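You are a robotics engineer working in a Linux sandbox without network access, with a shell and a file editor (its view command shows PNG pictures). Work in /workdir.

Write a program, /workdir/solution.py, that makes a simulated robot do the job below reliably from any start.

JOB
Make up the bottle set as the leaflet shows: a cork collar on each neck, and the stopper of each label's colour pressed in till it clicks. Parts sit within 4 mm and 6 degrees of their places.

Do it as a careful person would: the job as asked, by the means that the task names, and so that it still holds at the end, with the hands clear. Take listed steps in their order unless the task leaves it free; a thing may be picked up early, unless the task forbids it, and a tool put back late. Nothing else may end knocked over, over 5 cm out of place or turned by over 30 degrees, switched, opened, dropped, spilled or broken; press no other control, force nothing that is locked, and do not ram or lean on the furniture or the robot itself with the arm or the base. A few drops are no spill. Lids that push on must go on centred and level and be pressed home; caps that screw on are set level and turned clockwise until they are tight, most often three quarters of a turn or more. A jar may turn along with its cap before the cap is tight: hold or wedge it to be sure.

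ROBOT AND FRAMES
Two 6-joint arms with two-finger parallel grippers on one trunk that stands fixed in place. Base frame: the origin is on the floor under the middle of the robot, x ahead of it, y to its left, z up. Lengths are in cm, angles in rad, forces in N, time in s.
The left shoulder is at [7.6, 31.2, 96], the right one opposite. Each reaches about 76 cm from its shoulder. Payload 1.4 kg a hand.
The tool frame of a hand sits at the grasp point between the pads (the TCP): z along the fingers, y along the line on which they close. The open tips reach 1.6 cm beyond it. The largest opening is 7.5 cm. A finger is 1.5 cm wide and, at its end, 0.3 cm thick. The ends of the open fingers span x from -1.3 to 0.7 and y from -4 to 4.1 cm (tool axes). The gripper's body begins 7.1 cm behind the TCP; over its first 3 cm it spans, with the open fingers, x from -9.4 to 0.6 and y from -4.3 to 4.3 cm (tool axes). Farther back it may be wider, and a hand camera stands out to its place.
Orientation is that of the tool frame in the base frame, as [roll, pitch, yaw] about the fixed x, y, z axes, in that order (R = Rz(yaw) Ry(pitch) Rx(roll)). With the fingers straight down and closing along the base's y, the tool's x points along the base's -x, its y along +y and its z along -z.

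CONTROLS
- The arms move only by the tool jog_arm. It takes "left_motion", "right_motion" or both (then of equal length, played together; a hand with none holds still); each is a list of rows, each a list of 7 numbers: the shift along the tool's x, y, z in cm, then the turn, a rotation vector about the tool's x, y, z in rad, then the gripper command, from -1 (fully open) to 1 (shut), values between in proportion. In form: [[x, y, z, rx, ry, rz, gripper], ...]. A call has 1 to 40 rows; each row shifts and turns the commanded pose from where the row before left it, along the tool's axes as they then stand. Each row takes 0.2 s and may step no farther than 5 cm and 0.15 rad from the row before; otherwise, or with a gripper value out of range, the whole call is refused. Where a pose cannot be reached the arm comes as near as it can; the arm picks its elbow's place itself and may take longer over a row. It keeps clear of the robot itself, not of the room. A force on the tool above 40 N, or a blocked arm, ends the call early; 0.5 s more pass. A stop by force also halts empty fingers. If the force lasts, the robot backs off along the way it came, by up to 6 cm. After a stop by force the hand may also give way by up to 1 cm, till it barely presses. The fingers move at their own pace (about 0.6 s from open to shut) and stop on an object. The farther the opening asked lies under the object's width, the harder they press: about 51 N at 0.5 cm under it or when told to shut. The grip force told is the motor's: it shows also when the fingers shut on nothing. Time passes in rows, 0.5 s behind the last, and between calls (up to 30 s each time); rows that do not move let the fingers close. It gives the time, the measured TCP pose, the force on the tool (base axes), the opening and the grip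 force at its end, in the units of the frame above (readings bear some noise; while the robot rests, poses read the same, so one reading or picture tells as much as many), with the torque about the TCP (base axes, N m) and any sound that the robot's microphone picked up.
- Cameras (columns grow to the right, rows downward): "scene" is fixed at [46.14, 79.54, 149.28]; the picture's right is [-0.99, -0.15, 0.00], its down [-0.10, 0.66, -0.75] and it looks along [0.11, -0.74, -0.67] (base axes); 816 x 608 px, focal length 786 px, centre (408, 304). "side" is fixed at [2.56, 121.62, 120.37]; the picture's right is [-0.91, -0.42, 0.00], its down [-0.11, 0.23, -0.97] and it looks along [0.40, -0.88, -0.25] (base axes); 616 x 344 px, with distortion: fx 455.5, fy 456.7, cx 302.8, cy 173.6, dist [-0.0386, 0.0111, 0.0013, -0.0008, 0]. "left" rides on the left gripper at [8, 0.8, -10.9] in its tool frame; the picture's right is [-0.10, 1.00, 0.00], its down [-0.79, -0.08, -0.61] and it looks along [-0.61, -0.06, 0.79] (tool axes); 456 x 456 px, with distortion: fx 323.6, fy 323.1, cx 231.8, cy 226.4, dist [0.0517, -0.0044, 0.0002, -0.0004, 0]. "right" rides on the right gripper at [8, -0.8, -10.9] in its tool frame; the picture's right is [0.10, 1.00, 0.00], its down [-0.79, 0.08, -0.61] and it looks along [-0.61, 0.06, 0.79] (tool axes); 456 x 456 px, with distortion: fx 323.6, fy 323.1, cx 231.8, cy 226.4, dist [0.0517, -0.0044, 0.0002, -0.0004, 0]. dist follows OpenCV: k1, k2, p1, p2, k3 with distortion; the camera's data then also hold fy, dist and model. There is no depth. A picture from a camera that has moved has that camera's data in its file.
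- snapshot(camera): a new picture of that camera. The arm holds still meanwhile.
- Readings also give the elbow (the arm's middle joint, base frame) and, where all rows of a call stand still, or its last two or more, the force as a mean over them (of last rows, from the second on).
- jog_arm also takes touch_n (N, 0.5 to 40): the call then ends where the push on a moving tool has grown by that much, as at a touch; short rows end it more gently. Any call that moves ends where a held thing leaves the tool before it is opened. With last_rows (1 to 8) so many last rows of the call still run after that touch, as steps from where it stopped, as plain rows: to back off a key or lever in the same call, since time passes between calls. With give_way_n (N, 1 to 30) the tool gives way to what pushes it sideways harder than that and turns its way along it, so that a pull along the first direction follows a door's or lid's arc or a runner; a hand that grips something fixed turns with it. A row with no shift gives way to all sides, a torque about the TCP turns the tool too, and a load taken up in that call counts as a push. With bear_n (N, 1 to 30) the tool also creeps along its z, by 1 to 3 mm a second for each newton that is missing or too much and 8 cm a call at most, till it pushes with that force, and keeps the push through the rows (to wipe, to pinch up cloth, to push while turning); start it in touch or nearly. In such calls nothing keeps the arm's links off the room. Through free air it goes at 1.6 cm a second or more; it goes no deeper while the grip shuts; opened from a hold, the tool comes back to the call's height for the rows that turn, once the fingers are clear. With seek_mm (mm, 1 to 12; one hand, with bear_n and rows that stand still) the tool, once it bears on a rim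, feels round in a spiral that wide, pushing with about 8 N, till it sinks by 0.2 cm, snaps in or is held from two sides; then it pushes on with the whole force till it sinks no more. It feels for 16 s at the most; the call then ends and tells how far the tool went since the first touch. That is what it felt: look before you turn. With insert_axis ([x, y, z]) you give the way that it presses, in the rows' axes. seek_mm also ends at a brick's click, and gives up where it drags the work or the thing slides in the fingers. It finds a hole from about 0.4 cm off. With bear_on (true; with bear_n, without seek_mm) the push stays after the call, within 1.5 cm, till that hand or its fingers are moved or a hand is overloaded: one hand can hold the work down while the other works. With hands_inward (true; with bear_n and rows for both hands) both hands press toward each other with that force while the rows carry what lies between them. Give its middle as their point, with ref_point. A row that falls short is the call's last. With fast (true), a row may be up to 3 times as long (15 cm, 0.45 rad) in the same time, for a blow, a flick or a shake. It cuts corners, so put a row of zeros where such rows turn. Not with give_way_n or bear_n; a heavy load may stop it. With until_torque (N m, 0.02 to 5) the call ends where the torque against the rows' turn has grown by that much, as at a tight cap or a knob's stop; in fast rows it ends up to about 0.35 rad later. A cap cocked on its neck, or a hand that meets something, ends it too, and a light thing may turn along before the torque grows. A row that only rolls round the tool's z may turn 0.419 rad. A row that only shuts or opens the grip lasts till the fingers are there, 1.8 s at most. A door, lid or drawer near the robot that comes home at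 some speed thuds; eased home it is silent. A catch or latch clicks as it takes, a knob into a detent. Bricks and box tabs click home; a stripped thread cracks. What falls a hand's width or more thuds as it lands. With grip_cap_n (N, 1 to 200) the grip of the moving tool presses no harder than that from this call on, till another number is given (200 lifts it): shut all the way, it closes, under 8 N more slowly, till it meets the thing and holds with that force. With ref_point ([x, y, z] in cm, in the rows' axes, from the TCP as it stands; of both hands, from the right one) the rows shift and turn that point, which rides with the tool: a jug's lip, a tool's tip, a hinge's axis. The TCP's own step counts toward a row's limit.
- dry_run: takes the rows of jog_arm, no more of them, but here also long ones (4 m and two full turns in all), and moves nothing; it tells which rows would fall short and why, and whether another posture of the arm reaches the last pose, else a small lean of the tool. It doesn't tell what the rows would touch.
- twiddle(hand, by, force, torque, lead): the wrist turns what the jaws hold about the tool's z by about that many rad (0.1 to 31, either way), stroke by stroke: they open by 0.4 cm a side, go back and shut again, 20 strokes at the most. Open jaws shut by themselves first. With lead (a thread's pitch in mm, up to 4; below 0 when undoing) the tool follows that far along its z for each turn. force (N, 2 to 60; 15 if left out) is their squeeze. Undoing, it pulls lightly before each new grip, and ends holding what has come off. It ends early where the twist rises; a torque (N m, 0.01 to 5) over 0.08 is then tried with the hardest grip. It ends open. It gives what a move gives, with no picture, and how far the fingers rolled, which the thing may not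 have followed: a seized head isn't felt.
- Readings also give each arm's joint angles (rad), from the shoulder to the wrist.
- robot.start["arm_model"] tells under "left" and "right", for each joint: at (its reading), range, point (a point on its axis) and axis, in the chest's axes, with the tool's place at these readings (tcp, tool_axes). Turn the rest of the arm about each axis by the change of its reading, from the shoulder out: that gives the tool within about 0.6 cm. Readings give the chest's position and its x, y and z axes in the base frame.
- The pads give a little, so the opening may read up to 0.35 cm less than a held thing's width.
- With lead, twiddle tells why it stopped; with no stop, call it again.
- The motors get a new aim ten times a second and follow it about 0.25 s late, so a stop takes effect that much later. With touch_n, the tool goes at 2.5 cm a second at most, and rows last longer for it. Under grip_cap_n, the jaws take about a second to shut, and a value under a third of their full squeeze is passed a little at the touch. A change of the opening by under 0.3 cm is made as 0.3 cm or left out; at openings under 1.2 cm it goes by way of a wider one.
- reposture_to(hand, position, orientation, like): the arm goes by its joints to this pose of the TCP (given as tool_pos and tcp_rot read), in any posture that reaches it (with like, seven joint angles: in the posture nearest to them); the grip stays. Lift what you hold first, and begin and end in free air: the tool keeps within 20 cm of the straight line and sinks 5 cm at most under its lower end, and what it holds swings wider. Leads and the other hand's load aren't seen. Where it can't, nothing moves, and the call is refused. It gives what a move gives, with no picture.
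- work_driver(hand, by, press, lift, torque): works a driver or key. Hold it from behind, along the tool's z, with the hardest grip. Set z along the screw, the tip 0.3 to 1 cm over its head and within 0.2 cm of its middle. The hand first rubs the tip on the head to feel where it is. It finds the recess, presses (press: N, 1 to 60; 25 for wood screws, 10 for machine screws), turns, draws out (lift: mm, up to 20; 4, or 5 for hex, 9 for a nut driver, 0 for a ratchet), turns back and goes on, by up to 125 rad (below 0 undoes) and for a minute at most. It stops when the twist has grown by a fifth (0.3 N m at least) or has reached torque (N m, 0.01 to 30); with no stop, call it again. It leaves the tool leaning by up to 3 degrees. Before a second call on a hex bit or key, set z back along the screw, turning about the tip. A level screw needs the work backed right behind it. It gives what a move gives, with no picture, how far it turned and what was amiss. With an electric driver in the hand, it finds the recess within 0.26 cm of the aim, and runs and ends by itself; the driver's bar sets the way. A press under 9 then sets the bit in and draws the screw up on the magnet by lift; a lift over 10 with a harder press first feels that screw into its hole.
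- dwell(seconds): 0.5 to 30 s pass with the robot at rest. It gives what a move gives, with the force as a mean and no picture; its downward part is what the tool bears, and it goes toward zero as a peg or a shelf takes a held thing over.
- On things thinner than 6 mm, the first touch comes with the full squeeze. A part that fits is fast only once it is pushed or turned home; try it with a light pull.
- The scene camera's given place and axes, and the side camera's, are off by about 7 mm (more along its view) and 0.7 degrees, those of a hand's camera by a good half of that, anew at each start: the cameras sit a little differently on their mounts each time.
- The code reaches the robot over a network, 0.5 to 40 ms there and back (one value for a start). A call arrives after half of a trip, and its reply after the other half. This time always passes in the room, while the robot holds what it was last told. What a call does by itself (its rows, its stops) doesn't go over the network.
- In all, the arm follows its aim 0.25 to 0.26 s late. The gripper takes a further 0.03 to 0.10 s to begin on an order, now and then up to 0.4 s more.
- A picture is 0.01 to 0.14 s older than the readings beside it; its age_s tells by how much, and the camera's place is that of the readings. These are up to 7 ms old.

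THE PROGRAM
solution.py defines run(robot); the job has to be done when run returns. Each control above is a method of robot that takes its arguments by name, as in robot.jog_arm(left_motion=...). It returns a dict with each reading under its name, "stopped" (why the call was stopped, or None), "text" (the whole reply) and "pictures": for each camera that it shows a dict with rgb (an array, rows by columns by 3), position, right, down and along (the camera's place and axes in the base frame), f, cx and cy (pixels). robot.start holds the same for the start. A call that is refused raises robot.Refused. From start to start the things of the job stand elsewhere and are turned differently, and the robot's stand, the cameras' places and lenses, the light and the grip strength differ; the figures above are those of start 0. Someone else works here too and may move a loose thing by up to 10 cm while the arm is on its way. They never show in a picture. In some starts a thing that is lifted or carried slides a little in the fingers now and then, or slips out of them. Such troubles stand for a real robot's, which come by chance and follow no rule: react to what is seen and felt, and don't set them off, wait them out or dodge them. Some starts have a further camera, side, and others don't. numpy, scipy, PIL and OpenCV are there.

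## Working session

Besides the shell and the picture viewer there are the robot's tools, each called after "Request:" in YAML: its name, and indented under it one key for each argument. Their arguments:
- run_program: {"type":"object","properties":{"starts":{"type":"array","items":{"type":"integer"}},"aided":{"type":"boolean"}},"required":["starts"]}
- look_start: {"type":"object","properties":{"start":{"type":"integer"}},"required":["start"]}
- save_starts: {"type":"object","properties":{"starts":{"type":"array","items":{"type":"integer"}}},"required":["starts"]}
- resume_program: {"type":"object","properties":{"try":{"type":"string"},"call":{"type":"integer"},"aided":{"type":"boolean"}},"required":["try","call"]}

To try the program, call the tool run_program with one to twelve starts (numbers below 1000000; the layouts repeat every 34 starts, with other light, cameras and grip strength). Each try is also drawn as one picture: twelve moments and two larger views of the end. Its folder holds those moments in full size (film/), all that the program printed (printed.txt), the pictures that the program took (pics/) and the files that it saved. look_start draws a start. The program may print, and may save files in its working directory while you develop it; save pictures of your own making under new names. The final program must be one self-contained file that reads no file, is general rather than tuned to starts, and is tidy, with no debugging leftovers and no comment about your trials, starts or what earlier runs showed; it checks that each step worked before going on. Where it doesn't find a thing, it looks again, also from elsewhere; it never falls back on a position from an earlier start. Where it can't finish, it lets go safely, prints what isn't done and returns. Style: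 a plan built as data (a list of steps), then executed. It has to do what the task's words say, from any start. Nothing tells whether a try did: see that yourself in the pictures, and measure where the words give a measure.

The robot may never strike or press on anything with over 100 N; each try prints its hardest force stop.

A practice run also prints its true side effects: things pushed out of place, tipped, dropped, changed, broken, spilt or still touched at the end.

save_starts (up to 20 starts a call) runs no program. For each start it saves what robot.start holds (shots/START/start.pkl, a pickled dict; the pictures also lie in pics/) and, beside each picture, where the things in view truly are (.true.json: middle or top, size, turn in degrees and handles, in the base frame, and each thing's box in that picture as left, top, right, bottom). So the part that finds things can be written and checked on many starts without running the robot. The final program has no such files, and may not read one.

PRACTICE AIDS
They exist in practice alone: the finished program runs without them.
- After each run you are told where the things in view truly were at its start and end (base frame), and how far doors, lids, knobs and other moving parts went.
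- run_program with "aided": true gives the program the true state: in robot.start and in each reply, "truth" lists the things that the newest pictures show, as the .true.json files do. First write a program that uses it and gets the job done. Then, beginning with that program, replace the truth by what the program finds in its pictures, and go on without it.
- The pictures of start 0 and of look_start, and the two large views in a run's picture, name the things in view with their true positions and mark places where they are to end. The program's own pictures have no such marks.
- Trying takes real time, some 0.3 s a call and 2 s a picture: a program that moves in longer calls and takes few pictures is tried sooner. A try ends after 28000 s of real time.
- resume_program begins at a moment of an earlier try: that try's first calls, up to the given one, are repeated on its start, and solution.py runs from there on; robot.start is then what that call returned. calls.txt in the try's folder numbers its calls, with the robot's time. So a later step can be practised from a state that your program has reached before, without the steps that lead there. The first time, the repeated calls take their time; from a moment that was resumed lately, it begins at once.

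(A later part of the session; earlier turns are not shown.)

```bash
cd /workdir && cat src/9_job.py
```

```text
# ------------------------------------------------------------------ the job

@dataclass(eq=False)
class Step:
    """Puts a part into its seat, which is given as the place of its foot in the frame of its base."""
    stage: int
    words: str
    part: Thing
    base: Thing
    seat: tuple
    clicks: bool = False
    needs: list = field(default_factory=list)
    done: bool = False

    def rim(self):
        """How far the mouth of the seat lies over the seat."""
        return self.base.shape.height - self.seat[2]

    def spot(self):
        return Spot(self.base.pose() @ pose(self.seat), self.rim() + 0.8, self.base)

    def offset(self):
        """Where the part's foot is, from its seat."""
        return carry(inverse(self.base.pose()), self.part.position()) - self.seat

    def due(self):
        return not self.done and all(need.done for need in self.needs)


def make_plan(scene):
    """The leaflet's steps: bottles from the far end of the stand on, then collars, then stoppers."""
    holes = carry(scene.stand.pose(), np.outer(HOLES, X))
    collars = sorted(scene.collars, key=lambda collar: collar.position()[1])
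    ranks = np.argsort(np.argsort(holes[:, 1]))
    plan = []
    for index in np.argsort(-length(holes - arm_root(1))):
        bottle, collar, stopper = scene.bottles[index], collars[ranks[index]], scene.stoppers[index]
        stand_up = Step(1, f"stand the {bottle.name} in its hole", bottle, scene.stand, (HOLES[index], 0, 0.8))
        slip_on = Step(2, f"put a collar on the {bottle.name}", collar, bottle, (0, 0, 7.8), needs=[stand_up])
        press_in = Step(3, f"press the {stopper.name} into the {bottle.name}", stopper, bottle, (0, 0, 9.3),
                        clicks=True, needs=[stand_up, slip_on])
        plan += [stand_up, slip_on, press_in]
    return sorted(plan, key=lambda step: step.stage)


class Job:
    """Carries out steps with the arms, checking each move against pictures and readings."""
    AIMS = ((0, 0), (0, 0), (0.15, 0), (-0.1, 0.12), (-0.1, -0.12), (0.25, 0.1))  # outward and across, for each try
    ROUNDS, ATTEMPTS = 3, 7

    def __init__(self, robot):
        self.scene = Scene(robot)
        self.arms, self.belief, self.barred = self.scene.arms, self.scene.belief, []

    # moving about

    def lookout(self, arm, heading, radius, height, pitch):
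        """A high pose that faces a heading; the arm swings outward only as far as the room is known to be free."""
        room = self.scene.width(arm.side) - abs(arm_root(arm.side)[1]) - 4
        swing = arm.side * min(arm.side * heading, np.arcsin(min(room / (radius + 14), 1)))
        place = arm_root(arm.side) * (1, 1, 0) + (radius * np.cos(swing), radius * np.sin(swing), height)
        return pose(place, tool_rotation(heading, pitch))

    def route(self, arm, goal):
        """Joint readings that lead to a high pose above the things, drawn in as far as the leaflet requires."""
        balls = hand_balls(FULL_OPENING)
        if arm.load:
            balls = np.vstack([balls, part_balls(arm.load.shape, arm.load.local())])
        tall = Obstacles(thing for thing in self.scene.obstacles() if thing.shape in (LEAFLET, TRUNK))
        end, drawn_in = arm.linkage.solve(goal), arm.linkage.solve(self.lookout(arm, 0, 25, 104, 0.3))
        if end is None:
            raise Obstruction(f"the {arm.name} arm cannot reach there")
        routes = []
        for pull in (0.0, 0.4, 1.0):
            route, gap = [], np.inf
            for share in np.linspace(0, 1, 13)[1:-1]:
                joints = arm.joints + share * (end - arm.joints)
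                joints[1:4] += pull * min(1, 3 * share, 3 - 3 * share) * (drawn_in - joints)[1:4]
                tool = arm.linkage.pose_at(joints)
                joints[1] -= max(0, CEILING - 0.5 - lowest(balls, tool)) / length(tool[:2, 3] - arm_root(arm.side)[:2])
                gap = min(gap, tall.gap(carry(arm.linkage.pose_at(joints), balls[:, :3]), balls[:, 3]))
                route.append(joints)
            routes.append((min(gap, 2.5) - 0.2 * pull, route + [end]))
        return max(routes, key=lambda option: option[0])[1]

    def travel(self, arm, goal):
        self.clear_for(arm)
        arm.sync()
        arm.parked = False
        arm.follow(self.route(arm, goal))

    def clear_for(self, worker):
        """Parks the other arms at the sides."""
        for arm in self.arms:
            if arm is not worker and not arm.parked:
                arm.sync()
                arm.follow(self.route(arm, self.lookout(arm, 0.6 * arm.side, 16, 103, 0.05)))
                arm.parked = True

    # looking

    def look_at(self, target, arm, swing=0.0, radius=None):
        """Points a hand's camera at a place on the table and takes a picture."""
        way = target[:2] - arm_root(arm.side)[:2]
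        heading = np.clip(np.arctan2(way[1], way[0]) + swing, -1.3, 1.3)
        radius = radius or np.clip(length(way) - 17, 17, 42)
        goal = self.lookout(arm, heading, radius, 104, np.interp(length(way), (20, 60), (-0.08, 0.3)))
        self.clear_for(arm)
        if arm.passes(self.route(arm, goal)):
            self.travel(arm, goal)
            self.scene.look(arm.name)

    def look_over(self):
        """Takes a picture of the whole table with the arms out of the way."""
        self.clear_for(None)
        self.scene.look("scene")

    def nearest_first(self, place):
        return sorted(self.arms, key=lambda arm: length(place - arm_root(arm.side)))

    def locate(self, thing, enough=1):
        """Looks from more and more places till a thing has been seen often enough."""
        last = thing.position()
        near, far = self.nearest_first(last)
        views = [(last, near, 0.0), None, (last, far, 0.0), (last, near, 0.3), (last, near, -0.3)] if last.any() else [None]
        views += [(np.array([x, y * arm.side]), arm, 0.0) for arm in (near, far)
                  for x, y in ((25, 55), (55, 50), (62, 22), (55, -5), (30, 0), (27, 28))]
        for count, view in enumerate(views):
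            if thing.sightings >= enough and not thing.missed:
                break
            self.scene.thorough = count > 0
            if count == 4 and thing.missed and thing is not self.scene.stand:
                self.scene.lose(thing)
            self.look_at(*view) if view else self.look_over()
        self.scene.thorough = False
        return thing.sightings >= enough and not thing.missed

    def survey(self):
        """Finds all things, and the front of the stand."""
        scene = self.scene
        self.look_over()
        for arm in self.arms:
            for heading in (-0.6, 0.25):
                self.travel(arm, self.lookout(arm, heading * arm.side, 22, 106, 0.35))
                scene.look(arm.name)
        for thing in scene.things:
            self.locate(thing, 1 if thing is scene.leaflet else 2)
        if not scene.stand.sightings:
            raise Setback("the stand is nowhere to be seen")
        for radius, arm in itertools.product((17, 30), self.arms):
            if scene.plate_evidence < 0.3:
                self.look_at(scene.stand.position(), arm, radius=radius)
        if scene.plate_evidence < 0.05:
            raise Setback("the front of the stand cannot be told")

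    def check(self, arm, thing):
        """Takes a picture with a hand's camera; the work goes on only if all is as it was planned for."""
        for moved in self.scene.look(arm.name):
            if moved is thing or (thing and thing.rides(moved)) or length((moved.position() - arm.pose()[:3, 3])[:2]) < 25:
                raise Setback(f"the {moved.name} is not where it was")
        for needed in self.scene.things:
            if needed.missed and thing and (needed is thing or thing.rides(needed)):
                raise Setback(f"the {needed.name} is not to be seen")

    # handling

    def holder_of(self, part):
        return next((arm for arm in self.arms if arm.load is part), None)

    def next_visit(self, step, tiers=(0, 1, 2)):
        """The first visit of the best next move of a step's part that the robot can follow."""
        part, goal = step.part, step.spot()
        start = Spot(part.pose(), goal.rise, step.base) if part.parent is step.base else Spot(part.pose())
        for margins in MARGINS:
            for _ in range(5):
                planner = Planner(self.arms, self.scene.obstacles(), part, margins, self.barred)
                visits = planner.next_visits(None if planner.holder else start, goal, self.scene.free_places(), tiers)
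                if not visits:
                    break
                arm = visits[0].arm
                self.clear_for(arm)
                refused = [visit for visit in visits if not arm.passes(self.route(arm, visit.perch) + arm.straight(
                    visit.perch, visit.lifted) + arm.straight(visit.lifted, visit.work()))]
                if not refused:
                    return visits[0]
                self.barred += refused
        raise Setback(f"no hand has a way for the {part.name}")

    def come_to(self, visit, thing):
        self.travel(visit.arm, visit.perch)
        self.check(visit.arm, thing)
        visit.arm.way_out = [visit.lifted, visit.perch]

    def take(self, part, visit):
        arm = visit.arm

        def work(height=0.0):
            return shifted(part.pose() @ visit.spin @ inverse(visit.hold), Z * height)

        arm.opening = visit.opening
        self.come_to(visit, part)
        arm.glide(work(visit.spot.rise), work(0.5))
        self.check(arm, part)
        for _ in range(3):
            arm.glide(work(), free=False)
            error = length((carry(arm.pose(), PINCH) - carry(work(), PINCH)) * (0.55, 0.55, 1))
            if error < 0.27:
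                break
        if error > 0.6:
            raise Obstruction(f"the hand did not get down to the {part.name}")
        arm.set_opening(0)
        if not arm.holds(part.shape):
            arm.set_opening(visit.opening)
            part.missed = True
            raise Setback(f"the fingers did not close on the {part.name}")
        seen = inverse(arm.pose()) @ part.pose()
        pinch = carry(seen, Z * GRIP_HEIGHT[part.shape.name]) * (1, 0, 1)
        hold = hold_for(part.shape, np.arctan2(-seen[0, 2], -seen[2, 2]), pinch)
        part.attach(arm.linkage, hold, (0.1, 0.04, 0.06, 0.008, 0.02, 0))
        arm.load = part
        arm.withdraw()
        self.scene.look(arm.name)

    def let_go(self, visit, base, place, doubts):
        arm, part = visit.arm, visit.arm.load
        arm.ease()
        arm.load, part.missed = None, False
        part.attach(base, place, doubts)
        arm.set_opening(visit.opening)

    def set_down(self, part, visit):
        """Leaves the part on the table, to be taken again in another way."""
        arm, place = visit.arm, visit.spot.place @ visit.spin

        def work(height):
            return shifted(place @ inverse(part.local()), Z * height)

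        self.come_to(visit, None)
        arm.glide(work(1.2), work(0.7))
        self.check(arm, None)
        arm.glide(work(-0.15), free=False)
        arm.press(arm.command, 1.5)
        place[:2, 3] = part.position()[:2]
        self.let_go(visit, None, place, slack(part.shape, place, 0.3, 0.1))
        arm.withdraw()
        self.scene.look(arm.name)

    def jostle(self, base):
        """Allows for what a touch may have done to the stand and to a bottle in it."""
        self.belief.loosen(self.scene.stand.block, (0.06, 0.06, 0, 0, 0, 0.004))
        if base.shape is BOTTLE:
            self.belief.loosen(base.block, (0.04, 0.04, 0, 0.002, 0.002, 0))

    def enter(self, step, visit):
        """Brings the held part into the mouth of its seat, trying afresh where it lands on the rim."""
        arm, part, rim = visit.arm, step.part, step.rim()
        for outward, across in self.AIMS:
            arm.glide(*(self.over_seat(step, visit, rim + height) for height in (1.8, 0.8)))
            self.check(arm, step.base)
            mouth = carry(step.base.pose(), step.seat + Z * rim)
            away = unit((mouth - arm_root(arm.side)) * (1, 1, 0))
            mouth += (outward + 0.03) * away + across * np.cross(Z, away)
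            arm.line_up(part.local()[:3, 3], mouth, 0.12 if part.shape is BOTTLE else 0.07)
            arm.sink(part.local()[:3, 3], mouth[2] - 1.3)
            self.jostle(step.base)
            if step.offset()[2] < rim - 0.5:
                return
            arm.ease()
        raise Obstruction(f"the {part.name} does not find its way in")

    @staticmethod
    def over_seat(step, visit, height):
        """The tool's pose that holds the part at a height over its seat."""
        return shifted(step.spot().place, Z * height) @ visit.spin @ inverse(step.part.local())

    def seat(self, step, visit):
        """Lowers the held part into its seat, presses it home and lets go."""
        arm, part = visit.arm, step.part
        self.come_to(visit, step.base)
        arm.heard_click = False
        self.enter(step, visit)
        arm.glide(self.over_seat(step, visit, -0.1), pace=0.25, free=False)
        start = (arm.command + arm.at_ease()) / 2
        for force in range(6, 48, 5) if step.clicks else (4, 8, 12, 16):
            if arm.heard_click or arm.push > 32 or (not step.clicks and force > 4 and step.offset()[2] < 0.25):
                break
            arm.press(start, force)
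        self.jostle(step.base)
        if not (arm.heard_click if step.clicks else step.offset()[2] < 0.5):
            arm.ease()
            raise Setback(f"the {part.name} does not go home")
        doubts = (0.06, 0.06, 0.03, 0.003, 0.003, 0) if part.shape is BOTTLE else (0.08, 0.08, 0.15, 0.01, 0.01, 0)
        self.let_go(visit, step.base, pose(step.seat), doubts)
        step.done = True
        arm.withdraw()
        self.scene.look(arm.name)

    def recover(self, step):
        """Brings the hands up after a setback, and notes where a part that has left them may be."""
        for arm in self.arms:
            for _ in range(4):
                if arm.load and not arm.holds(arm.load.shape):
                    over_seat = arm.load is step.part and length(step.offset()[:2]) < 1.0
                    self.scene.lose(arm.load)
                    if over_seat:
                        step.part.attach(step.base, pose(step.seat), (0.1, 0.1, 0.3, 0.03, 0.03, 0))
                        step.part.sightings = 2
                    arm.load, arm.opening = None, max(arm.width, 2 * arm.load.shape.radius + 0.8)
                try:
                    arm.set_opening(0 if arm.load else arm.opening)
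                    arm.withdraw()
                    break
                except Setback:
                    continue

    def attempt(self, step):
        """Makes the next move of a step."""
        part = step.part
        for thing in (self.scene.stand, step.base, part):
            if not self.holder_of(thing) and not self.locate(thing):
                raise Setback(f"the {thing.name} is nowhere to be seen")
        if part.parent is step.base and not step.clicks and step.offset()[2] < 0.25:
            step.done = True
        else:
            self.pay(self.next_visit(step), step)

    def pay(self, visit, step):
        """Takes, seats or sets down the part; a visit that stops the arm is not tried again."""
        try:
            if not visit.arm.load:
                self.take(step.part, visit)
            elif visit.spot.base:
                self.seat(step, visit)
            else:
                self.set_down(step.part, visit)
        except Obstruction:
            self.barred.append(visit)
            raise

    def pursue(self, step, plan):
        """Works on a step till it is done or has failed too often; the hands end empty."""
        setbacks = 0
        for _ in range(4 * self.ATTEMPTS):
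            for other in plan:
                other.done &= other.part.parent is other.base
            giving_up = not step.due() or setbacks >= self.ATTEMPTS
            if giving_up and not self.holder_of(step.part):
                return
            try:
                self.pay(self.next_visit(step, (1, 2)), step) if giving_up else self.attempt(step)
            except Setback as setback:
                print(f"{step.words}: {setback}")
                setbacks += 1
                self.recover(step)

    def review(self, plan):
        """Looks at the stand; a step whose part has left its seat is due again."""
        stand = self.scene.stand
        self.look_at(stand.position(), self.nearest_first(stand.position())[0])
        for step in plan:
            if step.done and self.locate(stand):
                step.done = self.locate(step.part) and step.part.parent is step.base and step.offset()[2] < 0.4

    def execute(self, plan):
        for stage in sorted({step.stage for step in plan}):
            steps = [step for step in plan if step.stage <= stage]
            for _ in range(self.ROUNDS):
                if not any(step.due() for step in steps):
                    break
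                self.barred = []
                for step in steps:
                    self.pursue(step, plan)
                self.review(steps)


def run(robot):
    job, plan = Job(robot), []
    try:
        job.survey()
        plan = make_plan(job.scene)
        job.execute(plan)
        job.clear_for(None)
    except Setback as setback:
        print("stopped:", setback)
    for words in [step.words for step in plan if not step.done] if plan else ["the whole job"]:
        print("not done:", words)
```

```bash
cd /workdir && cat src/7_planning.py src/8_scene.py
```

```text
# ------------------------------------------------------------------ planning

CEILING = TABLE_HEIGHT + 16.0
PITCHES = sorted(np.radians(np.r_[-60:45:5, 45:63:2.5, 70:151:10, -150:-69:10]), key=lambda pitch: abs(pitch - 0.25))
SPINS = [pose(rotation=turn(Z * angle)) for angle in np.radians(np.arange(0, 360, 10))]
PINCH = np.array([0.0, 0.0, 0.9])
GRIP_HEIGHT = {"bottle": 5.4, "collar": 0.95, "stopper": 2.8}
RELAY_COST = 2.5


@dataclass
class Margins:
    """The fingers' play round a part, the gaps kept to things and the table, the elbow's least bend, and the pinch."""
    play: float
    gap: float
    table: float
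    elbow: float
    pinch: np.ndarray


MARGINS = (Margins(2.2, 0.3, 0.8, 0.5, PINCH), Margins(1.2, 0.3, 0.5, 0.42, PINCH),
           Margins(0.8, -0.15, 0.2, 0.35, PINCH + (-0.25, 0, 0.35)))


def hold_for(shape, pitch, pinch):
    """The pose in the tool's frame of a round part that is gripped at a pitch to its axis."""
    rotation = tool_rotation(0, pitch).T
    return pose(pinch - rotation @ Z * GRIP_HEIGHT[shape.name], rotation)


def hand_balls(opening):
    """Centres and radii of balls that stand for the hand, in the tool's frame."""
    balls = []
    for z, sign in itertools.product((1.4, 0.4, -0.6, -1.6, -3, -4.4, -5.8, -7.1), (1, -1)):
        back, thick = np.interp(-z, (-1.6, 0, 7.1), (-0.5, -1.9, -8)), np.interp(-z, (-1.4, 1.3, 7.1), (0.3, 0.7, 3.1))
        balls += [(x, sign * (opening / 2 + y), z, 0) for x in (0.7, back / 2, back) for y in (0, thick)]
    balls += [(x, y, -8.3, 1.5) for x in (-8, -5.6, -3.2, -0.8) for y in (-3.2, 0, 3.2)]
    balls += [(-4.4, 0, z, 3) for z in (-12, -15, -18)] + [(-9.5, 0, -19.5, 4)]
    balls += [(x, 0, -12.5, 1.1) for x in (0, 2, 4, 6)]
    balls += [(x, y, z, 0.4) for x, z in ((7.7, -11.85), (9, -10.85), (10, -12.15), (8.7, -13.15)) for y in (-1.7, 0, 1.7)]
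    return np.array(balls)


def part_balls(shape, hold):
    """The same for a part whose pose in the tool's frame is hold."""
    points = np.vstack([ring(solid.radius + 0.05, z, count=10)[0] for solid in shape.solids
                        for z in np.linspace(solid.low, solid.high, 2 + int((solid.high - solid.low) / 3))])
    return np.c_[carry(hold, points), np.zeros(len(points))]


def lowest(balls, tool):
    return (balls[:, :3] @ tool[2, :3] - balls[:, 3]).min() + tool[2, 3]


class Obstacles:
    """Things as they are believed to stand, for measuring gaps to them."""

    def __init__(self, things):
        self.entries = [(thing, inverse(thing.pose()), thing.position()) for thing in things]

    def gap(self, centres, radii, skip=None):
        least = np.inf
        for thing, back, position in self.entries:
            extent = thing.shape.radius + 3 + (thing.shape.height if back[2, 2] < 0.9 else 0)
            near = length(centres[:, :2] - position[:2]) - radii < extent
            if thing is not skip and near.any():
                least = min(least, (thing.shape.distance(carry(back, centres[near])) - radii[near]).min())
        return least

    def sweep(self, balls, start, end, skip=None):
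        """The least gap of balls on a straight way."""
        shift = end[:3, 3] - start[:3, 3]
        centres = carry(start, balls[:, :3]) + np.linspace(0, 1, int(length(shift) / 1.2) + 2)[:, None, None] * shift
        return self.gap(centres.reshape(-1, 3), np.tile(balls[:, 3], len(centres)), skip)

    def hide(self, target, eye, base):
        """Whether anything but the base and what it bears stands between the eye and a target."""
        return any(thing.shape.hides(carry(back, [target]), carry(back, eye), 0.4).any()
                   for thing, back, _ in self.entries if not base or not (thing is base or thing.rides(base)))


@dataclass(eq=False)
class Spot:
    """A pose for a part, how far it must rise from there to be free, and what it sits in or on."""
    place: np.ndarray
    rise: float = 1.2
    base: Thing = None


@dataclass
class Visit:
    """A way for a hand down to a spot: from the perch to the lifted pose, then straight down to its work."""
    arm: Arm
    spot: Spot
    spin: np.ndarray
    hold: np.ndarray
    opening: float
    cost: float = 0.0
    lifted: np.ndarray = None
    perch: np.ndarray = None

    def work(self):
        return self.spot.place @ self.spin @ inverse(self.hold)

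    def resembles(self, other):
        step = inverse(self.work()) @ other.work()
        return self.arm is other.arm and length(step[:3, 3]) < 2 and length(turn_vector(step[:3, :3])) < 0.3


class Planner:
    """Rates ways of taking and placing one part."""

    def __init__(self, arms, things, part, margins, barred=()):
        self.arms, self.part, self.margins, self.barred = arms, part, margins, barred
        self.obstacles = Obstacles(thing for thing in things if thing is not part)
        self.opening = 2 * part.shape.radius + margins.play
        self.hand = hand_balls(self.opening)
        self.holder = next((arm for arm in arms if arm.load is part), None)
        self.visits = {}

    def posture_cost(self, arm, tool):
        joints = arm.linkage.solve(tool)
        if joints is None or joint_margin(joints) < 0.06 or joints[2] < self.margins.elbow or abs(joints[0]) > 1.9:
            return np.inf
        return (max(0, 0.2 - joint_margin(joints)) * 8 + max(0, 0.9 - joints[2]) * 4
                + 0.5 * (joints[4] - np.pi / 2) ** 2 + 0.1 * joints[5] ** 2)

    def complete(self, visit):
        """Adds the best way out, and the cost of tight gaps and of a blocked view; false if there is none."""
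        arm, work, base, obstacles = visit.arm, visit.work(), visit.spot.base, self.obstacles
        lifted = visit.lifted = shifted(work, Z * visit.spot.rise)
        points = forward(arm.side, arm.linkage.solve(work))[1]
        gap = min(obstacles.sweep(self.hand, work, lifted), obstacles.gap(np.linspace(points[2], points[4], 8), np.full(8, 4.0)))
        if gap < self.margins.gap or any(visit.resembles(other) for other in self.barred):
            return False
        held, target = part_balls(self.part.shape, visit.hold), carry(visit.spot.place, Z * self.part.shape.height / 2)
        climb = max(CEILING - lowest(np.vstack([self.hand, held]), lifted), 3.0)
        inward = unit((arm_root(arm.side) - target) * (1, 1, 0))
        ways = []
        for penalty, way in ((0, -work[:3, 2]), (0.15, Z - work[:3, 2]), (0.3, Z), (0.4, Z + 0.35 * inward - work[:3, 2] / 2)):
            perch = shifted(lifted, way * climb / way[2])
            posture = max(self.posture_cost(arm, place) for place in (lifted, perch))
            if np.isfinite(posture):
                tight = min(gap, obstacles.sweep(self.hand, lifted, perch), obstacles.sweep(held, lifted, perch, base) + 0.3)
                blocked = np.mean([obstacles.hide(target, carry(place, (8, 0, -10.9)), base) for place in (lifted, perch)])
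                if tight >= self.margins.gap:
                    ways.append((penalty + 0.3 * posture + 1.5 * max(0, 1.8 - tight) ** 2 + 1.5 * blocked, perch))
                    if tight > 1.8 and not blocked:
                        break
        if ways:
            extra, visit.perch = min(ways, key=lambda option: option[0])
            visit.cost += extra
        return bool(ways)

    def best_visit(self, arm, spot, hold):
        """The best workable visit to a spot with the part held so, if there is one."""
        options, best, bound = [], None, np.inf
        for spin in SPINS:
            visit = Visit(arm, spot, spin, hold, self.opening)
            work = visit.work()
            if (work[2, 2] < -0.45 and abs(work[2, 1]) < 0.55 and lowest(self.hand, work) > TABLE_HEIGHT - 0.1
                    and lowest(self.hand[self.hand[:, 2] < -3], work) > TABLE_HEIGHT + self.margins.table):
                visit.cost = self.posture_cost(arm, work) + 4 * abs(work[2, 1])
                options.append(visit)
        for visit in sorted(options, key=lambda option: option.cost):
            if visit.cost < bound - 0.15 and self.complete(visit) and visit.cost < bound:
                best, bound = visit, visit.cost
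        return best

    def visit(self, arm, spot, pitch):
        if (arm, spot, pitch) not in self.visits:
            self.visits[arm, spot, pitch] = self.best_visit(arm, spot, hold_for(self.part.shape, pitch, self.margins.pinch))
        return self.visits[arm, spot, pitch]

    def transfer(self, start, goal, bound=np.inf):
        """The cost and the visits of the cheapest way from start to goal in one grip; no start means from the hand."""
        if start is None:
            placing = self.best_visit(self.holder, goal, self.part.local())
            return (placing.cost, [placing]) if placing and placing.cost < bound else (np.inf, [])
        best = []
        for pitch, arm in itertools.product(PITCHES, self.arms):
            cost = (5 if goal.base else 1) * min(abs(pitch - 0.25), 1.3) ** 2
            for spot in (goal, start) if goal.base else (start, goal):
                visit = self.visit(arm, spot, pitch) if cost < bound - 0.15 else None
                cost += visit.cost if visit else np.inf
            if cost < bound:
                bound, best = cost, [self.visit(arm, start, pitch), self.visit(arm, goal, pitch)]
        return (bound if best else np.inf), best

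    def stations(self, goal, places, tier):
        """Where the part may go next, with the cost of going on: the goal, then standing rests, then lying ones."""
        if tier == 0:
            return [(0.0, goal)]
        shape = self.part.shape
        room = np.array([shape.radius if tier == 1 else shape.height / 2 + 1])
        free = [place for place in places if self.obstacles.gap(np.array([[*place, TABLE_HEIGHT + 1]]), room) > 2.5]
        rests = [Spot(shape.resting(0, 0, place)) for place in free[:12 if tier == 1 else 4]]
        if tier == 1:
            return [(RELAY_COST + self.transfer(rest, goal)[0], rest) for rest in rests]
        stations = []
        for rest, heading in itertools.product(rests, np.radians(np.arange(0, 360, 45))):
            lying, tipped = (Spot(shape.resting(tilt, heading, rest.place[:2, 3])) for tilt in (shape.tilts[1], 1.8))
            onward = 2 * RELAY_COST + self.transfer(lying, rest)[0]
            stations += [(onward, lying), (onward + 1, tipped)]
        return stations

    def next_visits(self, start, goal, places, tiers=(0, 1, 2)):
        """The visits of the best next move: a taking and a placing, or a placing alone for a part in a hand."""
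        if start and not any(self.visit(arm, start, pitch) for pitch in PITCHES for arm in self.arms):
            return []
        least, best = np.inf, []
        for tier in tiers:
            if least < (0, RELAY_COST + 1, np.inf)[tier]:
                break
            for onward, spot in sorted(self.stations(goal, places, tier), key=lambda station: station[0]):
                cost, visits = self.transfer(start, spot, least - onward) if onward < least else (np.inf, [])
                if visits:
                    least, best = onward + cost, visits
        return best


# ------------------------------------------------------------------ the scene

SET = (("green", "red"), ("brown", "black"), ("blue", "white"), ("clear", "yellow"))  # glass and label, from the left


class Scene:
    """All that is known of the table, kept up to date from pictures."""

    def __init__(self, robot):
        self.robot, self.belief = robot, Belief()
        belief, pictures = self.belief, robot.start["pictures"]
        self.arms = [Arm(robot, belief, name) for name in SIDES]
        fixed = pictures["scene"]
        axes = Rotation.from_matrix(np.c_[fixed["right"], fixed["down"], fixed["along"]]).as_matrix()
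        self.cameras = {arm.name: arm.camera for arm in self.arms}
        self.cameras["scene"] = Frame(belief, None, pose(fixed["position"], axes), [0.7] * 3 + [0.01] * 3)
        self.trunk, self.leaflet = Thing(belief, TRUNK), Thing(belief, LEAFLET, paints=("ink", "white"))
        self.stand = Thing(belief, STAND, paints=("dark wood", "hollow", "table"))
        self.holder = Thing(belief, HOLDER, paints=("pale wood", "hollow", "table"))
        self.bottles = [Thing(belief, BOTTLE, glass, (label, glass)) for glass, label in SET]
        self.stoppers = [Thing(belief, STOPPER, label, (label, "cork")) for _, label in SET]
        self.collars = [Thing(belief, COLLAR, "cork", ("cork",)) for _ in SET]
        for kind in (self.bottles, self.stoppers):
            for thing in kind:
                thing.rivals = [other.paints for other in kind if other is not thing]
        self.things = [self.stand, self.holder, self.leaflet, *self.bottles, *self.stoppers, *self.collars]
        self.plate_evidence, self.thorough, self.footprints = 0.0, False, []
        for arm in self.arms:
            track(Picture(pictures[arm.name], arm.camera), [arm.hand], [])

    def obstacles(self):
        return [thing for thing in self.things if thing.sightings] + [self.trunk]

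    def blockers(self, picture):
        links = [arm.links for arm in self.arms if arm.camera is not picture.camera]
        return self.obstacles() + [arm.hand for arm in self.arms] + links

    def look(self, camera):
        """Takes a picture and brings the belief up to date; returns the things that turned up in a new place."""
        picture = Picture(self.robot.snapshot(camera=camera)["pictures"][camera], self.cameras[camera])
        for arm in self.arms:
            if arm.load and arm.name == camera:
                self.watch_load(picture, arm)
        loads = [arm.load for arm in self.arms]
        standing = [thing for thing in self.things if thing.sightings and thing is not self.leaflet and thing not in loads]
        merits = {}
        for thing, trace in track(picture, standing, self.blockers(picture)).items():
            if trace.share > 0.5 and steep(picture, thing.middle()):
                paint = paint_match(picture, thing, self.blockers(picture))
                merits[thing] = float(trace.support * (max(paint, trace.support) if thing.sightings >= 2 else paint))
                thing.missed = merits[thing] < 0.18
                thing.sightings += (merits[thing] > 0.3) - (thing.missed and thing.sightings == 1)
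        turned_up = []
        for thing in self.things:
            doubtful = not thing.sightings or thing.missed or merits.get(thing, 1) < 0.45
            if doubtful and thing.parent is None and self.search(picture, thing, merits.get(thing, 0)):
                turned_up.append(thing)
        self.footprints += [thing.position()[:2] for thing in merits if thing.sightings == 2 and thing.parent is None]
        if self.stand.sightings and not self.stand.missed:
            self.read_plate(picture)
        return turned_up

    def watch_load(self, picture, arm):
        """Finds how the part now sits between the fingers, where it may have slid."""
        part, down = arm.load, -arm.pose()[2, :3]
        swing = np.r_[np.cross(Y, part.local()[:3, 3] - PINCH), Y]
        for slide, angle in ((0.08, 0.012), (0.6, 0.15)):
            self.belief.loosen(part.block, np.c_[np.r_[down * slide, 0, 0, 0], np.r_[X * slide / 3, 0, 0, 0], swing * angle])
            trace = track(picture, [part], self.blockers(picture)).get(part)
            part.missed = trace is None or trace.support < 0.4
            if not part.missed:
                return

    def search(self, picture, thing, merit_now):
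        """Looks for a thing that is not where it was; tells whether it turned up somewhere else."""
        known = thing.sightings or thing.missed
        blockers = [blocker for blocker in self.blockers(picture) if blocker is not thing and not blocker.missed]
        tilts = thing.shape.tilts if known or self.thorough else thing.shape.tilts[:1]
        merit, place = find(picture, thing, blockers, tilts, 15.0 if thing.sightings else np.inf)
        if merit < max(0.36 if self.thorough else 0.45, merit_now + 0.15):
            return False
        step = inverse(thing.pose()) @ place
        moved = not thing.sightings or length(step[:3, 3]) > 0.7 or step[2, 2] < 0.95
        doubts = slack(thing.shape, place, 5.0, 0.3) if thing is not self.leaflet else (5, 5, 1, 0.04, 0.04, 0.3)
        thing.attach(None, place, doubts)
        thing.sightings, thing.missed = 1 if moved else thing.sightings, False
        drop = fit(self.belief, [Trace(picture, thing, blockers + [thing])], self.belief.mean.copy(), (2, 2))[0]
        self.belief.cov = self.belief.cov - drop
        if thing is self.stand and moved:
            self.plate_evidence = min(self.plate_evidence, 0.1)
        return moved

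    def read_plate(self, picture):
        """Weighs which long side of the stand bears the brass plate, and keeps that side toward the stand's -y."""
        place, eye, blockers = self.stand.pose(), picture.camera.position(), self.blockers(picture)
        for sign in (1, -1):
            middle, ends = (carry(place, [(x, -3.85 * sign, z) for x in xs for z in (1.1, 1.5, 1.9)])
                            for xs in ((-4, -3, -1.5, 0, 1.5, 3, 4), (-12, -9, -7, 7, 9, 12)))
            middle, ends = (points[picture.covers(points) & ~hidden(points, eye, blockers, self.stand)]
                            for points in (middle, ends))
            squareness = -sign * unit(eye - place[:3, 3]) @ place[:3, 1]
            if len(middle) >= 9 and len(ends) >= 6 and squareness > 0.2:
                brass = picture.likeness("brass", middle).mean() - picture.likeness("brass", ends).mean()
                self.plate_evidence += sign * (brass - 0.2) * min(1, squareness / 0.4)
        if self.plate_evidence < 0:
            self.stand.home, self.plate_evidence = self.stand.home @ HALF_TURN, -self.plate_evidence

    def lose(self, thing):
        """Gives up the pose of a thing, but keeps its last place to search from."""
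        thing.attach(None, thing.pose(), np.zeros(6))
        thing.sightings, thing.missed = 0, True

    def width(self, side):
        """How far out to one side the room is known to be free: over the robot's platform and round the things."""
        return max([44.0] + [side * y + 10 for _, y in self.footprints])

    def free_places(self):
        """Places that must be on the table, because they lie amid things that stood on it; the handiest come first."""
        planes, grid = ConvexHull(self.footprints).equations, table_grid(5.0)[:, :2]
        grid = grid[(grid @ planes[:, :2].T + planes[:, 2]).max(1) < -1.5]
        return grid[np.argsort(length((grid - (38, 0)) * (1, 1.3)))]
```

```bash
cd /workdir && cat src/3_belief.py exp/dev.py; cat tmp/lg.sh; cat build.sh
```

```text
# ------------------------------------------------------------------ belief

class Belief:
    """A joint Gaussian over everything uncertain, handed out in blocks."""

    def __init__(self):
        self.mean, self.cov = np.zeros(0), np.zeros((0, 0))

    def claim(self, sigma, mean=0.0):
        block = slice(len(self.mean), len(self.mean) + len(sigma))
        self.mean = np.r_[self.mean, np.zeros(len(sigma)) + mean]
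        self.cov = block_diag(self.cov, np.diag(np.square(sigma)))
        return block

    def reset(self, block, sigma):
        self.mean[block] = 0
        self.cov[block, :] = self.cov[:, block] = 0
        self.loosen(block, sigma)

    def loosen(self, block, sigma):
        """Adds doubt: sigma is one figure for each number, or a matrix with a column for each cause."""
        causes = np.diag(sigma) if np.ndim(sigma) == 1 else sigma
        self.cov[block, block] += causes @ causes.T


class Frame:
    """An uncertain pose that rides on a parent frame, or stands in the room."""

    def __init__(self, belief, parent=None, home=np.eye(4), sigma=np.zeros(6)):
        self.belief, self.parent, self.home = belief, parent, home
        self.block = belief.claim(sigma)

    def attach(self, parent, home, sigma):
        self.parent, self.home = parent, home
        self.belief.reset(self.block, sigma)

    def local(self):
        error = self.belief.mean[self.block]
        return pose(self.home[:3, 3] + error[:3], turn(error[3:]) @ self.home[:3, :3])

    def pose(self):
        return self.parent.pose() @ self.local() if self.parent else self.local()

    def position(self):
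        return self.pose()[:3, 3]

    def motions(self):
        """How the frame moves with each number of the belief."""
        motions = self.parent.motions() if self.parent else np.zeros((6, len(self.belief.mean)))
        motions[:, self.block] += twists(self.position(), self.parent.pose()[:3, :3] if self.parent else np.eye(3))
        return motions


class Thing(Frame):
    """A thing on the table, in a hand or on another thing; its paints are the colours of its shape's patches."""

    def __init__(self, belief, shape, colour="", paints=()):
        super().__init__(belief)
        self.shape, self.paints, self.name = shape, paints, f"{colour} {shape.name}".strip()
        self.rivals, self.sightings, self.missed = [], 0, False

    def rides(self, other):
        return self.parent is other or (isinstance(self.parent, Thing) and self.parent.rides(other))

    def middle(self):
        return carry(self.pose(), Z * self.shape.height / 2)


class Linkage:
    """Where an arm's tool truly is, given what its motors read.

    The errors are those of the arm's root, and for each joint an offset, a yield under the arm's
    weight, play toward the side that it is pushed to, and a remainder that is new after each move.
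    An offset that bends the wrist goes with a shift of the root, which leaves the fingertips in place.
    """
    ROOT = (0, 0, -0.2, 0, -0.0165, 0), (0.25, 0.35, 0.15, 0.004, 0.006, 0.005)
    OFFSET = (0.004, 0.003, 0.002, 0, 0, 0), (0.006, 0.005, 0.005, 0.005, 0.03, 0.05)
    BENT_WRIST = (1.3, 0, -0.24, 0, 0, 0, 0, 0, 0, 0.054, 0, 0)
    YIELD = (0, 0.0008, 0.0004, 0.0045, 0.016, 0), (0, 0.0003, 0.0006, 0.002, 0.007, 0.004)
    PLAY = (-0.0029, -0.00065, -0.0003, -0.0005, -0.0014, -0.0009), (0.0008,) * 6
    REMAINDER = (0.0008, 0.0007, 0.0008, 0.0012, 0.0012, 0.0012)

    def __init__(self, belief, side):
        self.belief, self.side = belief, side
        self.root = Frame(belief, None, pose(arm_root(side) + self.ROOT[0][:3], turn(self.ROOT[0][3:])), self.ROOT[1])
        self.terms = [belief.claim(sigma, mean) for mean, sigma in (self.OFFSET, self.YIELD, self.PLAY)]
        self.terms.append(belief.claim(self.REMAINDER))
        belief.loosen(slice(self.root.block.start, self.terms[0].stop), np.c_[list(self.BENT_WRIST)])
        self.joints = self.factors = None

    def observe(self, joints, pushed):
        if self.joints is not None and np.abs(joints - self.joints).max() > 0.001:
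            self.belief.reset(self.terms[-1], self.REMAINDER)
        self.joints, self.factors = joints, self.factors_at(joints, pushed)

    def factors_at(self, joints, pushed):
        return 1.0, gravity_torques(*forward(self.side, joints)), pushed, 1.0

    def errors(self, factors):
        return sum(self.belief.mean[term] * factor for term, factor in zip(self.terms, factors))

    def mounting(self):
        return self.root.pose() @ pose(-arm_root(self.side))

    def pose_at(self, joints):
        return self.mounting() @ forward(self.side, joints + self.errors(self.factors))[0]

    def pose(self):
        return self.pose_at(self.joints)

    def joint_motions(self):
        _, points, directions = forward(self.side, self.joints + self.errors(self.factors))
        mounting = self.mounting()
        directions = directions @ mounting[:3, :3].T
        return np.vstack([np.cross(carry(mounting, points), directions).T, directions.T])

    def motions(self):
        motions, by_joint = self.root.motions(), self.joint_motions()
        for term, factor in zip(self.terms, self.factors):
            motions[:, term] += by_joint * factor
        return motions

    def solve(self, tool, pushed=None):
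        """What the motors must read for the tool to be there; rough unless the joints' push is given."""
        joints = backward(self.side, inverse(self.mounting()) @ tool)
        if joints is None:
            return None
        readings = joints - self.errors((*self.factors[:2], 0, 0))
        return readings if pushed is None else joints - self.errors(self.factors_at(readings, pushed)[:3])




# ---- development logging
import time as _time, pickle as _pickle
_log = open("log.txt", "w")
_state = dict(n=0, t=0.0, job=None, truth={})
np.set_printoptions(precision=2, suppress=True, linewidth=200)
_print = print
def L(*a):
    _print("%6.1f" % _state["t"], *a, file=_log, flush=True)
def print(*a):
    L("PRINT", *a); _print("%.0f" % _state["t"], " ".join(map(str, a)).split(": ", 1)[-1][:70])
def _wrap(cls, name, before=None, after=None):
    f = getattr(cls, name)
    def g(self, *a, **k):
        if before: before(self, *a, **k)
        r = f(self, *a, **k)
        if after: after(self, r, *a, **k)
        return r
    setattr(cls, name, g)
def _took(self, r, reply):
    _state["t"] = reply.get("t", _state["t"])
    heard = [l for l in reply["text"].splitlines() if l.startswith("heard")]
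    if "out of reach" in reply["text"] or reply.get("stopped"): L("TEXT", reply["text"][:400].replace("\n", " | "))
    if heard or reply.get("stopped"): L("   ", self.name, heard, reply.get("stopped"))
_wrap(Arm, "take", after=_took)
_track = track
def track(picture, things, blockers, least=0.4):
    r = _track(picture, things, blockers, least)
    if _state["job"] and picture.camera.belief is _state["job"].belief:
        _state["pic"] = picture; _state.setdefault("traces", {}).update(r)
    return r
def _short(t): return t.name.replace(" bottle", "B").replace(" stopper", "S").replace("cork collar", "C%d" % (_state["job"].scene.collars.index(t) if t.shape is COLLAR else 0))
def _looked(self, r, camera):
    pic, traces = _state["pic"], _state.pop("traces", {})
    _state["n"] += 1
    L("look %d %s" % (_state["n"], camera), " ".join("%s:%.2f%s" % (_short(t), tr.support, "!" * int(t.missed)) for t, tr in traces.items() if tr.share > 0.3),
      "NEW " + " ".join("%s%s%s" % (_short(t), t.middle(), "" if t.pose()[2, 2] > 0.9 else "tilt%.0f" % np.degrees(np.arccos(t.pose()[2, 2]))) for t in r) if r else "")
    for arm in self.arms:
        if arm.load and arm.name == camera:
            h = arm.load.local(); L("     hold", carry(h, Z * GRIP_HEIGHT[arm.load.shape.name]), "pitch %.1f" % np.degrees(np.arctan2(-h[0, 2], -h[2, 2])), "w", arm.width)
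    sc = 2 if camera != "scene" else 1.5
    im = cv2.resize(pic.rgb, None, fx=sc, fy=sc, interpolation=cv2.INTER_CUBIC)[..., ::-1].copy()
    for t in self.things:
        if t.sightings:
            tr = Trace(pic, t, self.blockers(pic))
            if len(tr.points) > 3:
                tr.measure(2)
                for u, o, s in zip(tr.pixels, tr.offsets, tr.sharpness):
                    cv2.circle(im, tuple(((u + .5) * sc - .5).round().astype(int)), 1, (0, 255, 0) if s > .4 and abs(o) < 1 else (0, 0, 255), -1)
                cv2.putText(im, "%s %.2f" % (_short(t), tr.support), tuple((tr.pixels.mean(0) * sc).astype(int)), 0, .45, (255, 0, 255), 1)
    cv2.imwrite("o%03d.jpg" % _state["n"], im, [cv2.IMWRITE_JPEG_QUALITY, 85])
_wrap(Scene, "look", after=_looked)
def _made(self, r, robot): _state["job"] = self
_wrap(Job, "__init__", after=_made)
def _surveyed(self, r):
    L("SURVEY plate %.2f" % self.scene.plate_evidence, "stand yaw %.0f" % np.degrees(np.arctan2(*self.scene.stand.pose()[1::-1, 0])), " ".join("%s%s*%d" % (_short(t), t.middle()[:2], t.sightings) for t in self.scene.things))
_wrap(Job, "survey", after=_surveyed)
def _visit(self, v, step, *a):
    L("VISIT", step.words, v.arm.name, "held" if v.arm.load else "take", "pitch %.0f" % np.degrees(np.arctan2(-v.hold[0, 2], -v.hold[2, 2])), "cost %.1f open %.1f" % (v.cost, v.opening), "at", v.spot.place[:3, 3], "q", v.arm.linkage.solve(v.work()), "cpu %.0f" % _time.process_time())
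    _state["step"] = step
_wrap(Job, "next_visit", after=_visit)
def _st(name):
    def after(self, r, *a, **k):
        st = _state.get("step")
        L("    ", name, "off", st.offset() if st and self.load else "", "F", np.array(self.reply[self.name + "_contact_force"]), "c-q", ((self.command - self.joints) * 1e3).round().astype(int), *(["arg", a[-1]] if name in ("press", "set_opening") else []), "w", self.width)
    _wrap(Arm, name, after=after)
for _n in ("line_up", "sink", "press", "ease", "set_opening"): _st(_n)
def _lined(self, r, point, goal, tol): L("      miss", self.crossing(point, goal)[0])
_wrap(Arm, "line_up", after=_lined)
def _glided(self, r, *goals, **k):
    e = inverse(goals[-1]) @ self.pose(); st = _state.get("step")
    L("     glide err", self.pose()[:3, 3] - goals[-1][:3, 3], "%.1fdeg" % np.degrees(length(turn_vector(e[:3, :3]))), "F", np.array(self.reply[self.name + "_contact_force"]), *(["off", st.offset()] if st and self.load and length(st.offset()) < 7 else []))
_wrap(Arm, "glide", after=_glided)
_run = run
def run(robot):
    _run(robot)
    j = _state["job"]
    L("END", [(a.name, j.belief.mean[a.linkage.terms[0]], a.lead[[0, 2]] * 1e3) for a in j.arms])
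    _print("end t=%.0f looks=%d cpu=%.0f" % (_state["t"], _state["n"], _time.process_time()))
#!/bin/bash
# lg.sh run_start t0 t1
awk -v a=$2 -v b=$3 '$1>=a && $1<=b' /workdir/runs/$1/log.txt | grep -v -E "${4:-zzzz}" | sed 's/  */ /g; s/\[ /[/g; s/ \]/]/g' | cut -c1-${W:-190}
#!/bin/bash
cd /workdir; cat src/[0-9]_*.py "$@" > solution.py; python3 -m py_compile solution.py && wc -l solution.py
```

```bash
cd /workdir && grep -c . runs/015_start2/log.txt; grep PRINT runs/015_start2/log.txt | cut -c1-150 | head -80; tail -2 runs/015_start2/log.txt | cut -c1-600
```

```text
2217
  96.0 PRINT stand the green bottle in its hole: the green bottle does not find its way in
 156.2 PRINT stand the green bottle in its hole: the green bottle does not find its way in
 217.4 PRINT stand the green bottle in its hole: the green bottle does not find its way in
 278.0 PRINT stand the green bottle in its hole: the green bottle does not find its way in
 351.7 PRINT stand the green bottle in its hole: the green bottle does not find its way in
 481.5 PRINT stand the brown bottle in its hole: the brown bottle does not find its way in
 553.0 PRINT stand the brown bottle in its hole: the brown bottle does not find its way in
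 617.7 PRINT stand the brown bottle in its hole: the brown bottle does not find its way in
 635.5 PRINT stand the brown bottle in its hole: no hand has a way for the brown bottle
 643.5 PRINT stand the brown bottle in its hole: no hand has a way for the brown bottle
 650.9 PRINT stand the brown bottle in its hole: no hand has a way for the brown bottle
 658.0 PRINT stand the brown bottle in its hole: no hand has a way for the brown bottle
 674.3 PRINT stand the blue bottle in its hole: the hand did not get down to the blue bottle
 687.9 PRINT stand the blue bottle in its hole: the hand did not get down to the blue bottle
 701.9 PRINT stand the blue bottle in its hole: the hand did not get down to the blue bottle
 717.1 PRINT stand the blue bottle in its hole: the hand did not get down to the blue bottle
 732.3 PRINT stand the blue bottle in its hole: the hand did not get down to the blue bottle
 748.9 PRINT stand the blue bottle in its hole: the hand did not get down to the blue bottle
 765.6 PRINT stand the blue bottle in its hole: the hand did not get down to the blue bottle
 783.7 PRINT stand the clear bottle in its hole: the hand did not get down to the clear bottle
 799.0 PRINT stand the clear bottle in its hole: the hand did not get down to the clear bottle
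 813.0 PRINT stand the clear bottle in its hole: the hand did not get down to the clear bottle
 827.9 PRINT stand the clear bottle in its hole: the hand did not get down to the clear bottle
 843.2 PRINT stand the clear bottle in its hole: the hand did not get down to the clear bottle
 860.4 PRINT stand the clear bottle in its hole: the hand did not get down to the clear bottle
 878.5 PRINT stand the clear bottle in its hole: the hand did not get down to the clear bottle
 886.9 PRINT stand the brown bottle in its hole: no hand has a way for the brown bottle
 894.6 PRINT stand the brown bottle in its hole: no hand has a way for the brown bottle
 901.0 PRINT stand the brown bottle in its hole: no hand has a way for the brown bottle
 907.0 PRINT stand the brown bottle in its hole: no hand has a way for the brown bottle
 913.1 PRINT stand the brown bottle in its hole: no hand has a way for the brown bottle
 919.1 PRINT stand the brown bottle in its hole: no hand has a way for the brown bottle
 925.1 PRINT stand the brown bottle in its hole: no hand has a way for the brown bottle
 940.0 PRINT stand the blue bottle in its hole: the hand did not get down to the blue bottle
 953.3 PRINT stand the blue bottle in its hole: the hand did not get down to the blue bottle
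 967.2 PRINT stand the blue bottle in its hole: the hand did not get down to the blue bottle
 982.2 PRINT stand the blue bottle in its hole: the hand did not get down to the blue bottle
 997.3 PRINT stand the blue bottle in its hole: the hand did not get down to the blue bottle
1013.8 PRINT stand the blue bottle in its hole: the hand did not get down to the blue bottle
1030.5 PRINT stand the blue bottle in its hole: the hand did not get down to the blue bottle
1048.5 PRINT stand the clear bottle in its hole: the hand did not get down to the clear bottle
1063.7 PRINT stand the clear bottle in its hole: the hand did not get down to the clear bottle
1077.6 PRINT stand the clear bottle in its hole: the hand did not get down to the clear bottle
1092.1 PRINT stand the clear bottle in its hole: the hand did not get down to the clear bottle
1107.3 PRINT stand the clear bottle in its hole: the hand did not get down to the clear bottle
1124.3 PRINT stand the clear bottle in its hole: the hand did not get down to the clear bottle
1142.2 PRINT stand the clear bottle in its hole: the hand did not get down to the clear bottle
1150.6 PRINT stand the brown bottle in its hole: no hand has a way for the brown bottle
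1157.5 PRINT stand the brown bottle in its hole: no hand has a way for the brown bottle
1163.5 PRINT stand the brown bottle in its hole: no hand has a way for the brown bottle
1169.5 PRINT stand the brown bottle in its hole: no hand has a way for the brown bottle
1175.5 PRINT stand the brown bottle in its hole: no hand has a way for the brown bottle
1181.6 PRINT stand the brown bottle in its hole: no hand has a way for the brown bottle
1187.6 PRINT stand the brown bottle in its hole: no hand has a way for the brown bottle
1202.7 PRINT stand the blue bottle in its hole: the hand did not get down to the blue bottle
1216.0 PRINT stand the blue bottle in its hole: the hand did not get down to the blue bottle
1229.8 PRINT stand the blue bottle in its hole: the hand did not get down to the blue bottle
1244.6 PRINT stand the blue bottle in its hole: the hand did not get down to the blue bottle
1260.0 PRINT stand the blue bottle in its hole: the hand did not get down to the blue bottle
1276.2 PRINT stand the blue bottle in its hole: the hand did not get down to the blue bottle
1293.0 PRINT stand the blue bottle in its hole: the hand did not get down to the blue bottle
1311.1 PRINT stand the clear bottle in its hole: the hand did not get down to the clear bottle
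1326.3 PRINT stand the clear bottle in its hole: the hand did not get down to the clear bottle
1340.2 PRINT stand the clear bottle in its hole: the hand did not get down to the clear bottle
1355.0 PRINT stand the clear bottle in its hole: the hand did not get down to the clear bottle
1370.2 PRINT stand the clear bottle in its hole: the hand did not get down to the clear bottle
1387.4 PRINT stand the clear bottle in its hole: the hand did not get down to the clear bottle
1405.3 PRINT stand the clear bottle in its hole: the hand did not get down to the clear bottle
1413.8 PRINT stand the brown bottle in its hole: no hand has a way for the brown bottle
1420.9 PRINT stand the brown bottle in its hole: no hand has a way for the brown bottle
1427.2 PRINT stand the brown bottle in its hole: no hand has a way for the brown bottle
1433.4 PRINT stand the brown bottle in its hole: no hand has a way for the brown bottle
1439.6 PRINT stand the brown bottle in its hole: no hand has a way for the brown bottle
1445.9 PRINT stand the brown bottle in its hole: no hand has a way for the brown bottle
1451.9 PRINT stand the brown bottle in its hole: no hand has a way for the brown bottle
1467.1 PRINT stand the blue bottle in its hole: the hand did not get down to the blue bottle
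1480.4 PRINT stand the blue bottle in its hole: the hand did not get down to the blue bottle
1494.2 PRINT stand the blue bottle in its hole: the hand did not get down to the blue bottle
1509.1 PRINT stand the blue bottle in its hole: the hand did not get down to the blue bottle
1524.3 PRINT stand the blue bottle in its hole: the hand did not get down to the blue bottle
       [ 13.48,   5.84,  38.23,  -4.82,  20.36,  23.4 ]])), ('right', array([ 0.  ,  0.01,  0.  , -0.02,  0.02,  0.04]), array([[ -6.94, -15.47, -20.93, -22.84, -13.82, -12.87],
       [  3.63,  21.06,  14.04,  22.51,  12.81,   8.42]]))]
```

```bash
cd /workdir && for s in 11 9 26 12 22 1 3; do echo == $s; grep -A3 "END" runs/015_start$s/log.txt | tr -d '\n' | sed 's/array//g; s/  */ /g' | cut -c1-500; echo; done
```

```text
== 11
 469.7 END [('left', ([-0. , 0.01, -0. , 0.03, -0.03, 0.04]), ([[ 1.37, -20.49, -15.51, -17.51, -11.25, -5.58], [ 17.37, 22.98, 18.99, 17.76, 14.66, 25.4 ]])), ('right', ([-0. , 0.01, 0. , -0.05, -0.01, -0.01]), ([[-10.45, -19.08, -14.87, -13.85, -8.27, -11.09], [ 2.57, 19.56, 12.26, 14.77, 7.04, 4.7 ]]))]

== 9
 534.6 END [('left', ([-0. , -0.01, 0.01, -0.09, -0. , 0.05]), ([[ -0.73, -22.92, -21.61, -19.29, -12.78, -5.17], [ 7.49, 26.32, 16. , 5.61, 9.57, 8.96]])), ('right', ([-0. , 0. , 0. , 0. , -0.03, 0.01]), ([[ -5.91, -21.42, -22.51, -15.23, -11.34, -9.97], [ 5.26, 26.07, 14.11, 12.11, 11.04, 9.82]]))]

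== 26
 482.2 END [('left', ([ 0.01, -0. , 0. , 0.04, 0.05, 0.02]), ([[-12.1 , -10.74, -31.63, -15.92, -16.3 , -13.6 ], [ 1.53, 21.73, 6.82, 17.94, 8.8 , 9.48]])), ('right', ([ 0.01, 0. , 0.01, 0.03, 0.03, -0.08]), ([[ -6.03, -12.21, -18.11, -21.74, -10.63, -10.02], [ 6.51, 19.05, 16.42, 14.27, 10.53, 8.48]]))]

== 12
 540.6 END [('left', ([ 0.01, 0. , -0. , -0.01, 0.04, -0.05]), ([[ -4.54, -6.26, -35.77, -6.77, -11.55, -11.58], [ -0.72, 26.75, 0.33, 33.74, 10.61, 5.3 ]])), ('right', ([ 0. , 0.01, 0. , -0.03, 0. , -0.01]), ([[ -6.03, -8.87, -31.74, -11.76, -9.01, -10.89], [ 4.71, 17.64, 7.14, 34.68, 6.76, 11.47]]))]

== 22
 599.2 END [('left', ([ 0. , 0.01, 0. , 0.05, -0. , -0.04]), ([[ -9.77, -15.09, -17.32, -12.47, -11.2 , -10.79], [ 1.97, 20.86, 17.3 , 5.5 , 7.37, 6.09]])), ('right', ([0. , 0. , 0. , 0.08, 0.01, 0.07]), ([[-22.23, -12.85, -15.5 , -12.24, -26.19, -2.88], [ -3.57, 19.14, 16.02, 18.23, 4.97, 10.39]]))]

== 1
 542.8 END [('left', ([-0. , -0. , 0.01, -0.1 , -0.03, -0.01]), ([[ 0.8 , -30.21, -28.66, -12.03, -24.09, -6.44], [ 21.92, 5.26, 19.33, 18.41, 2.5 , 21.36]])), ('right', ([0.01, 0. , 0. , 0.04, 0.04, 0.08]), ([[ -9.4 , -15.63, -19.8 , -21.64, -7.24, -12.37], [ 5.29, 18.46, 13.56, 16.67, 9.95, 7.98]]))]

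== 3
 841.8 END [('left', ([ 0.01, 0.01, -0. , 0.08, 0.03, -0.05]), ([[-13.05, -23.51, -7.24, -18.58, -9.91, -8.16], [ 11.82, 12.04, 20.2 , 9.65, 8.28, 6.96]])), ('right', ([ 0. , 0. , 0. , -0.01, 0.01, -0. ]), ([[ -4.95, -22.4 , -18.07, -20.66, -13.56, -7.48], [ 4.97, 24.2 , 17.39, 15.97, 11.7 , 9.25]]))]
```

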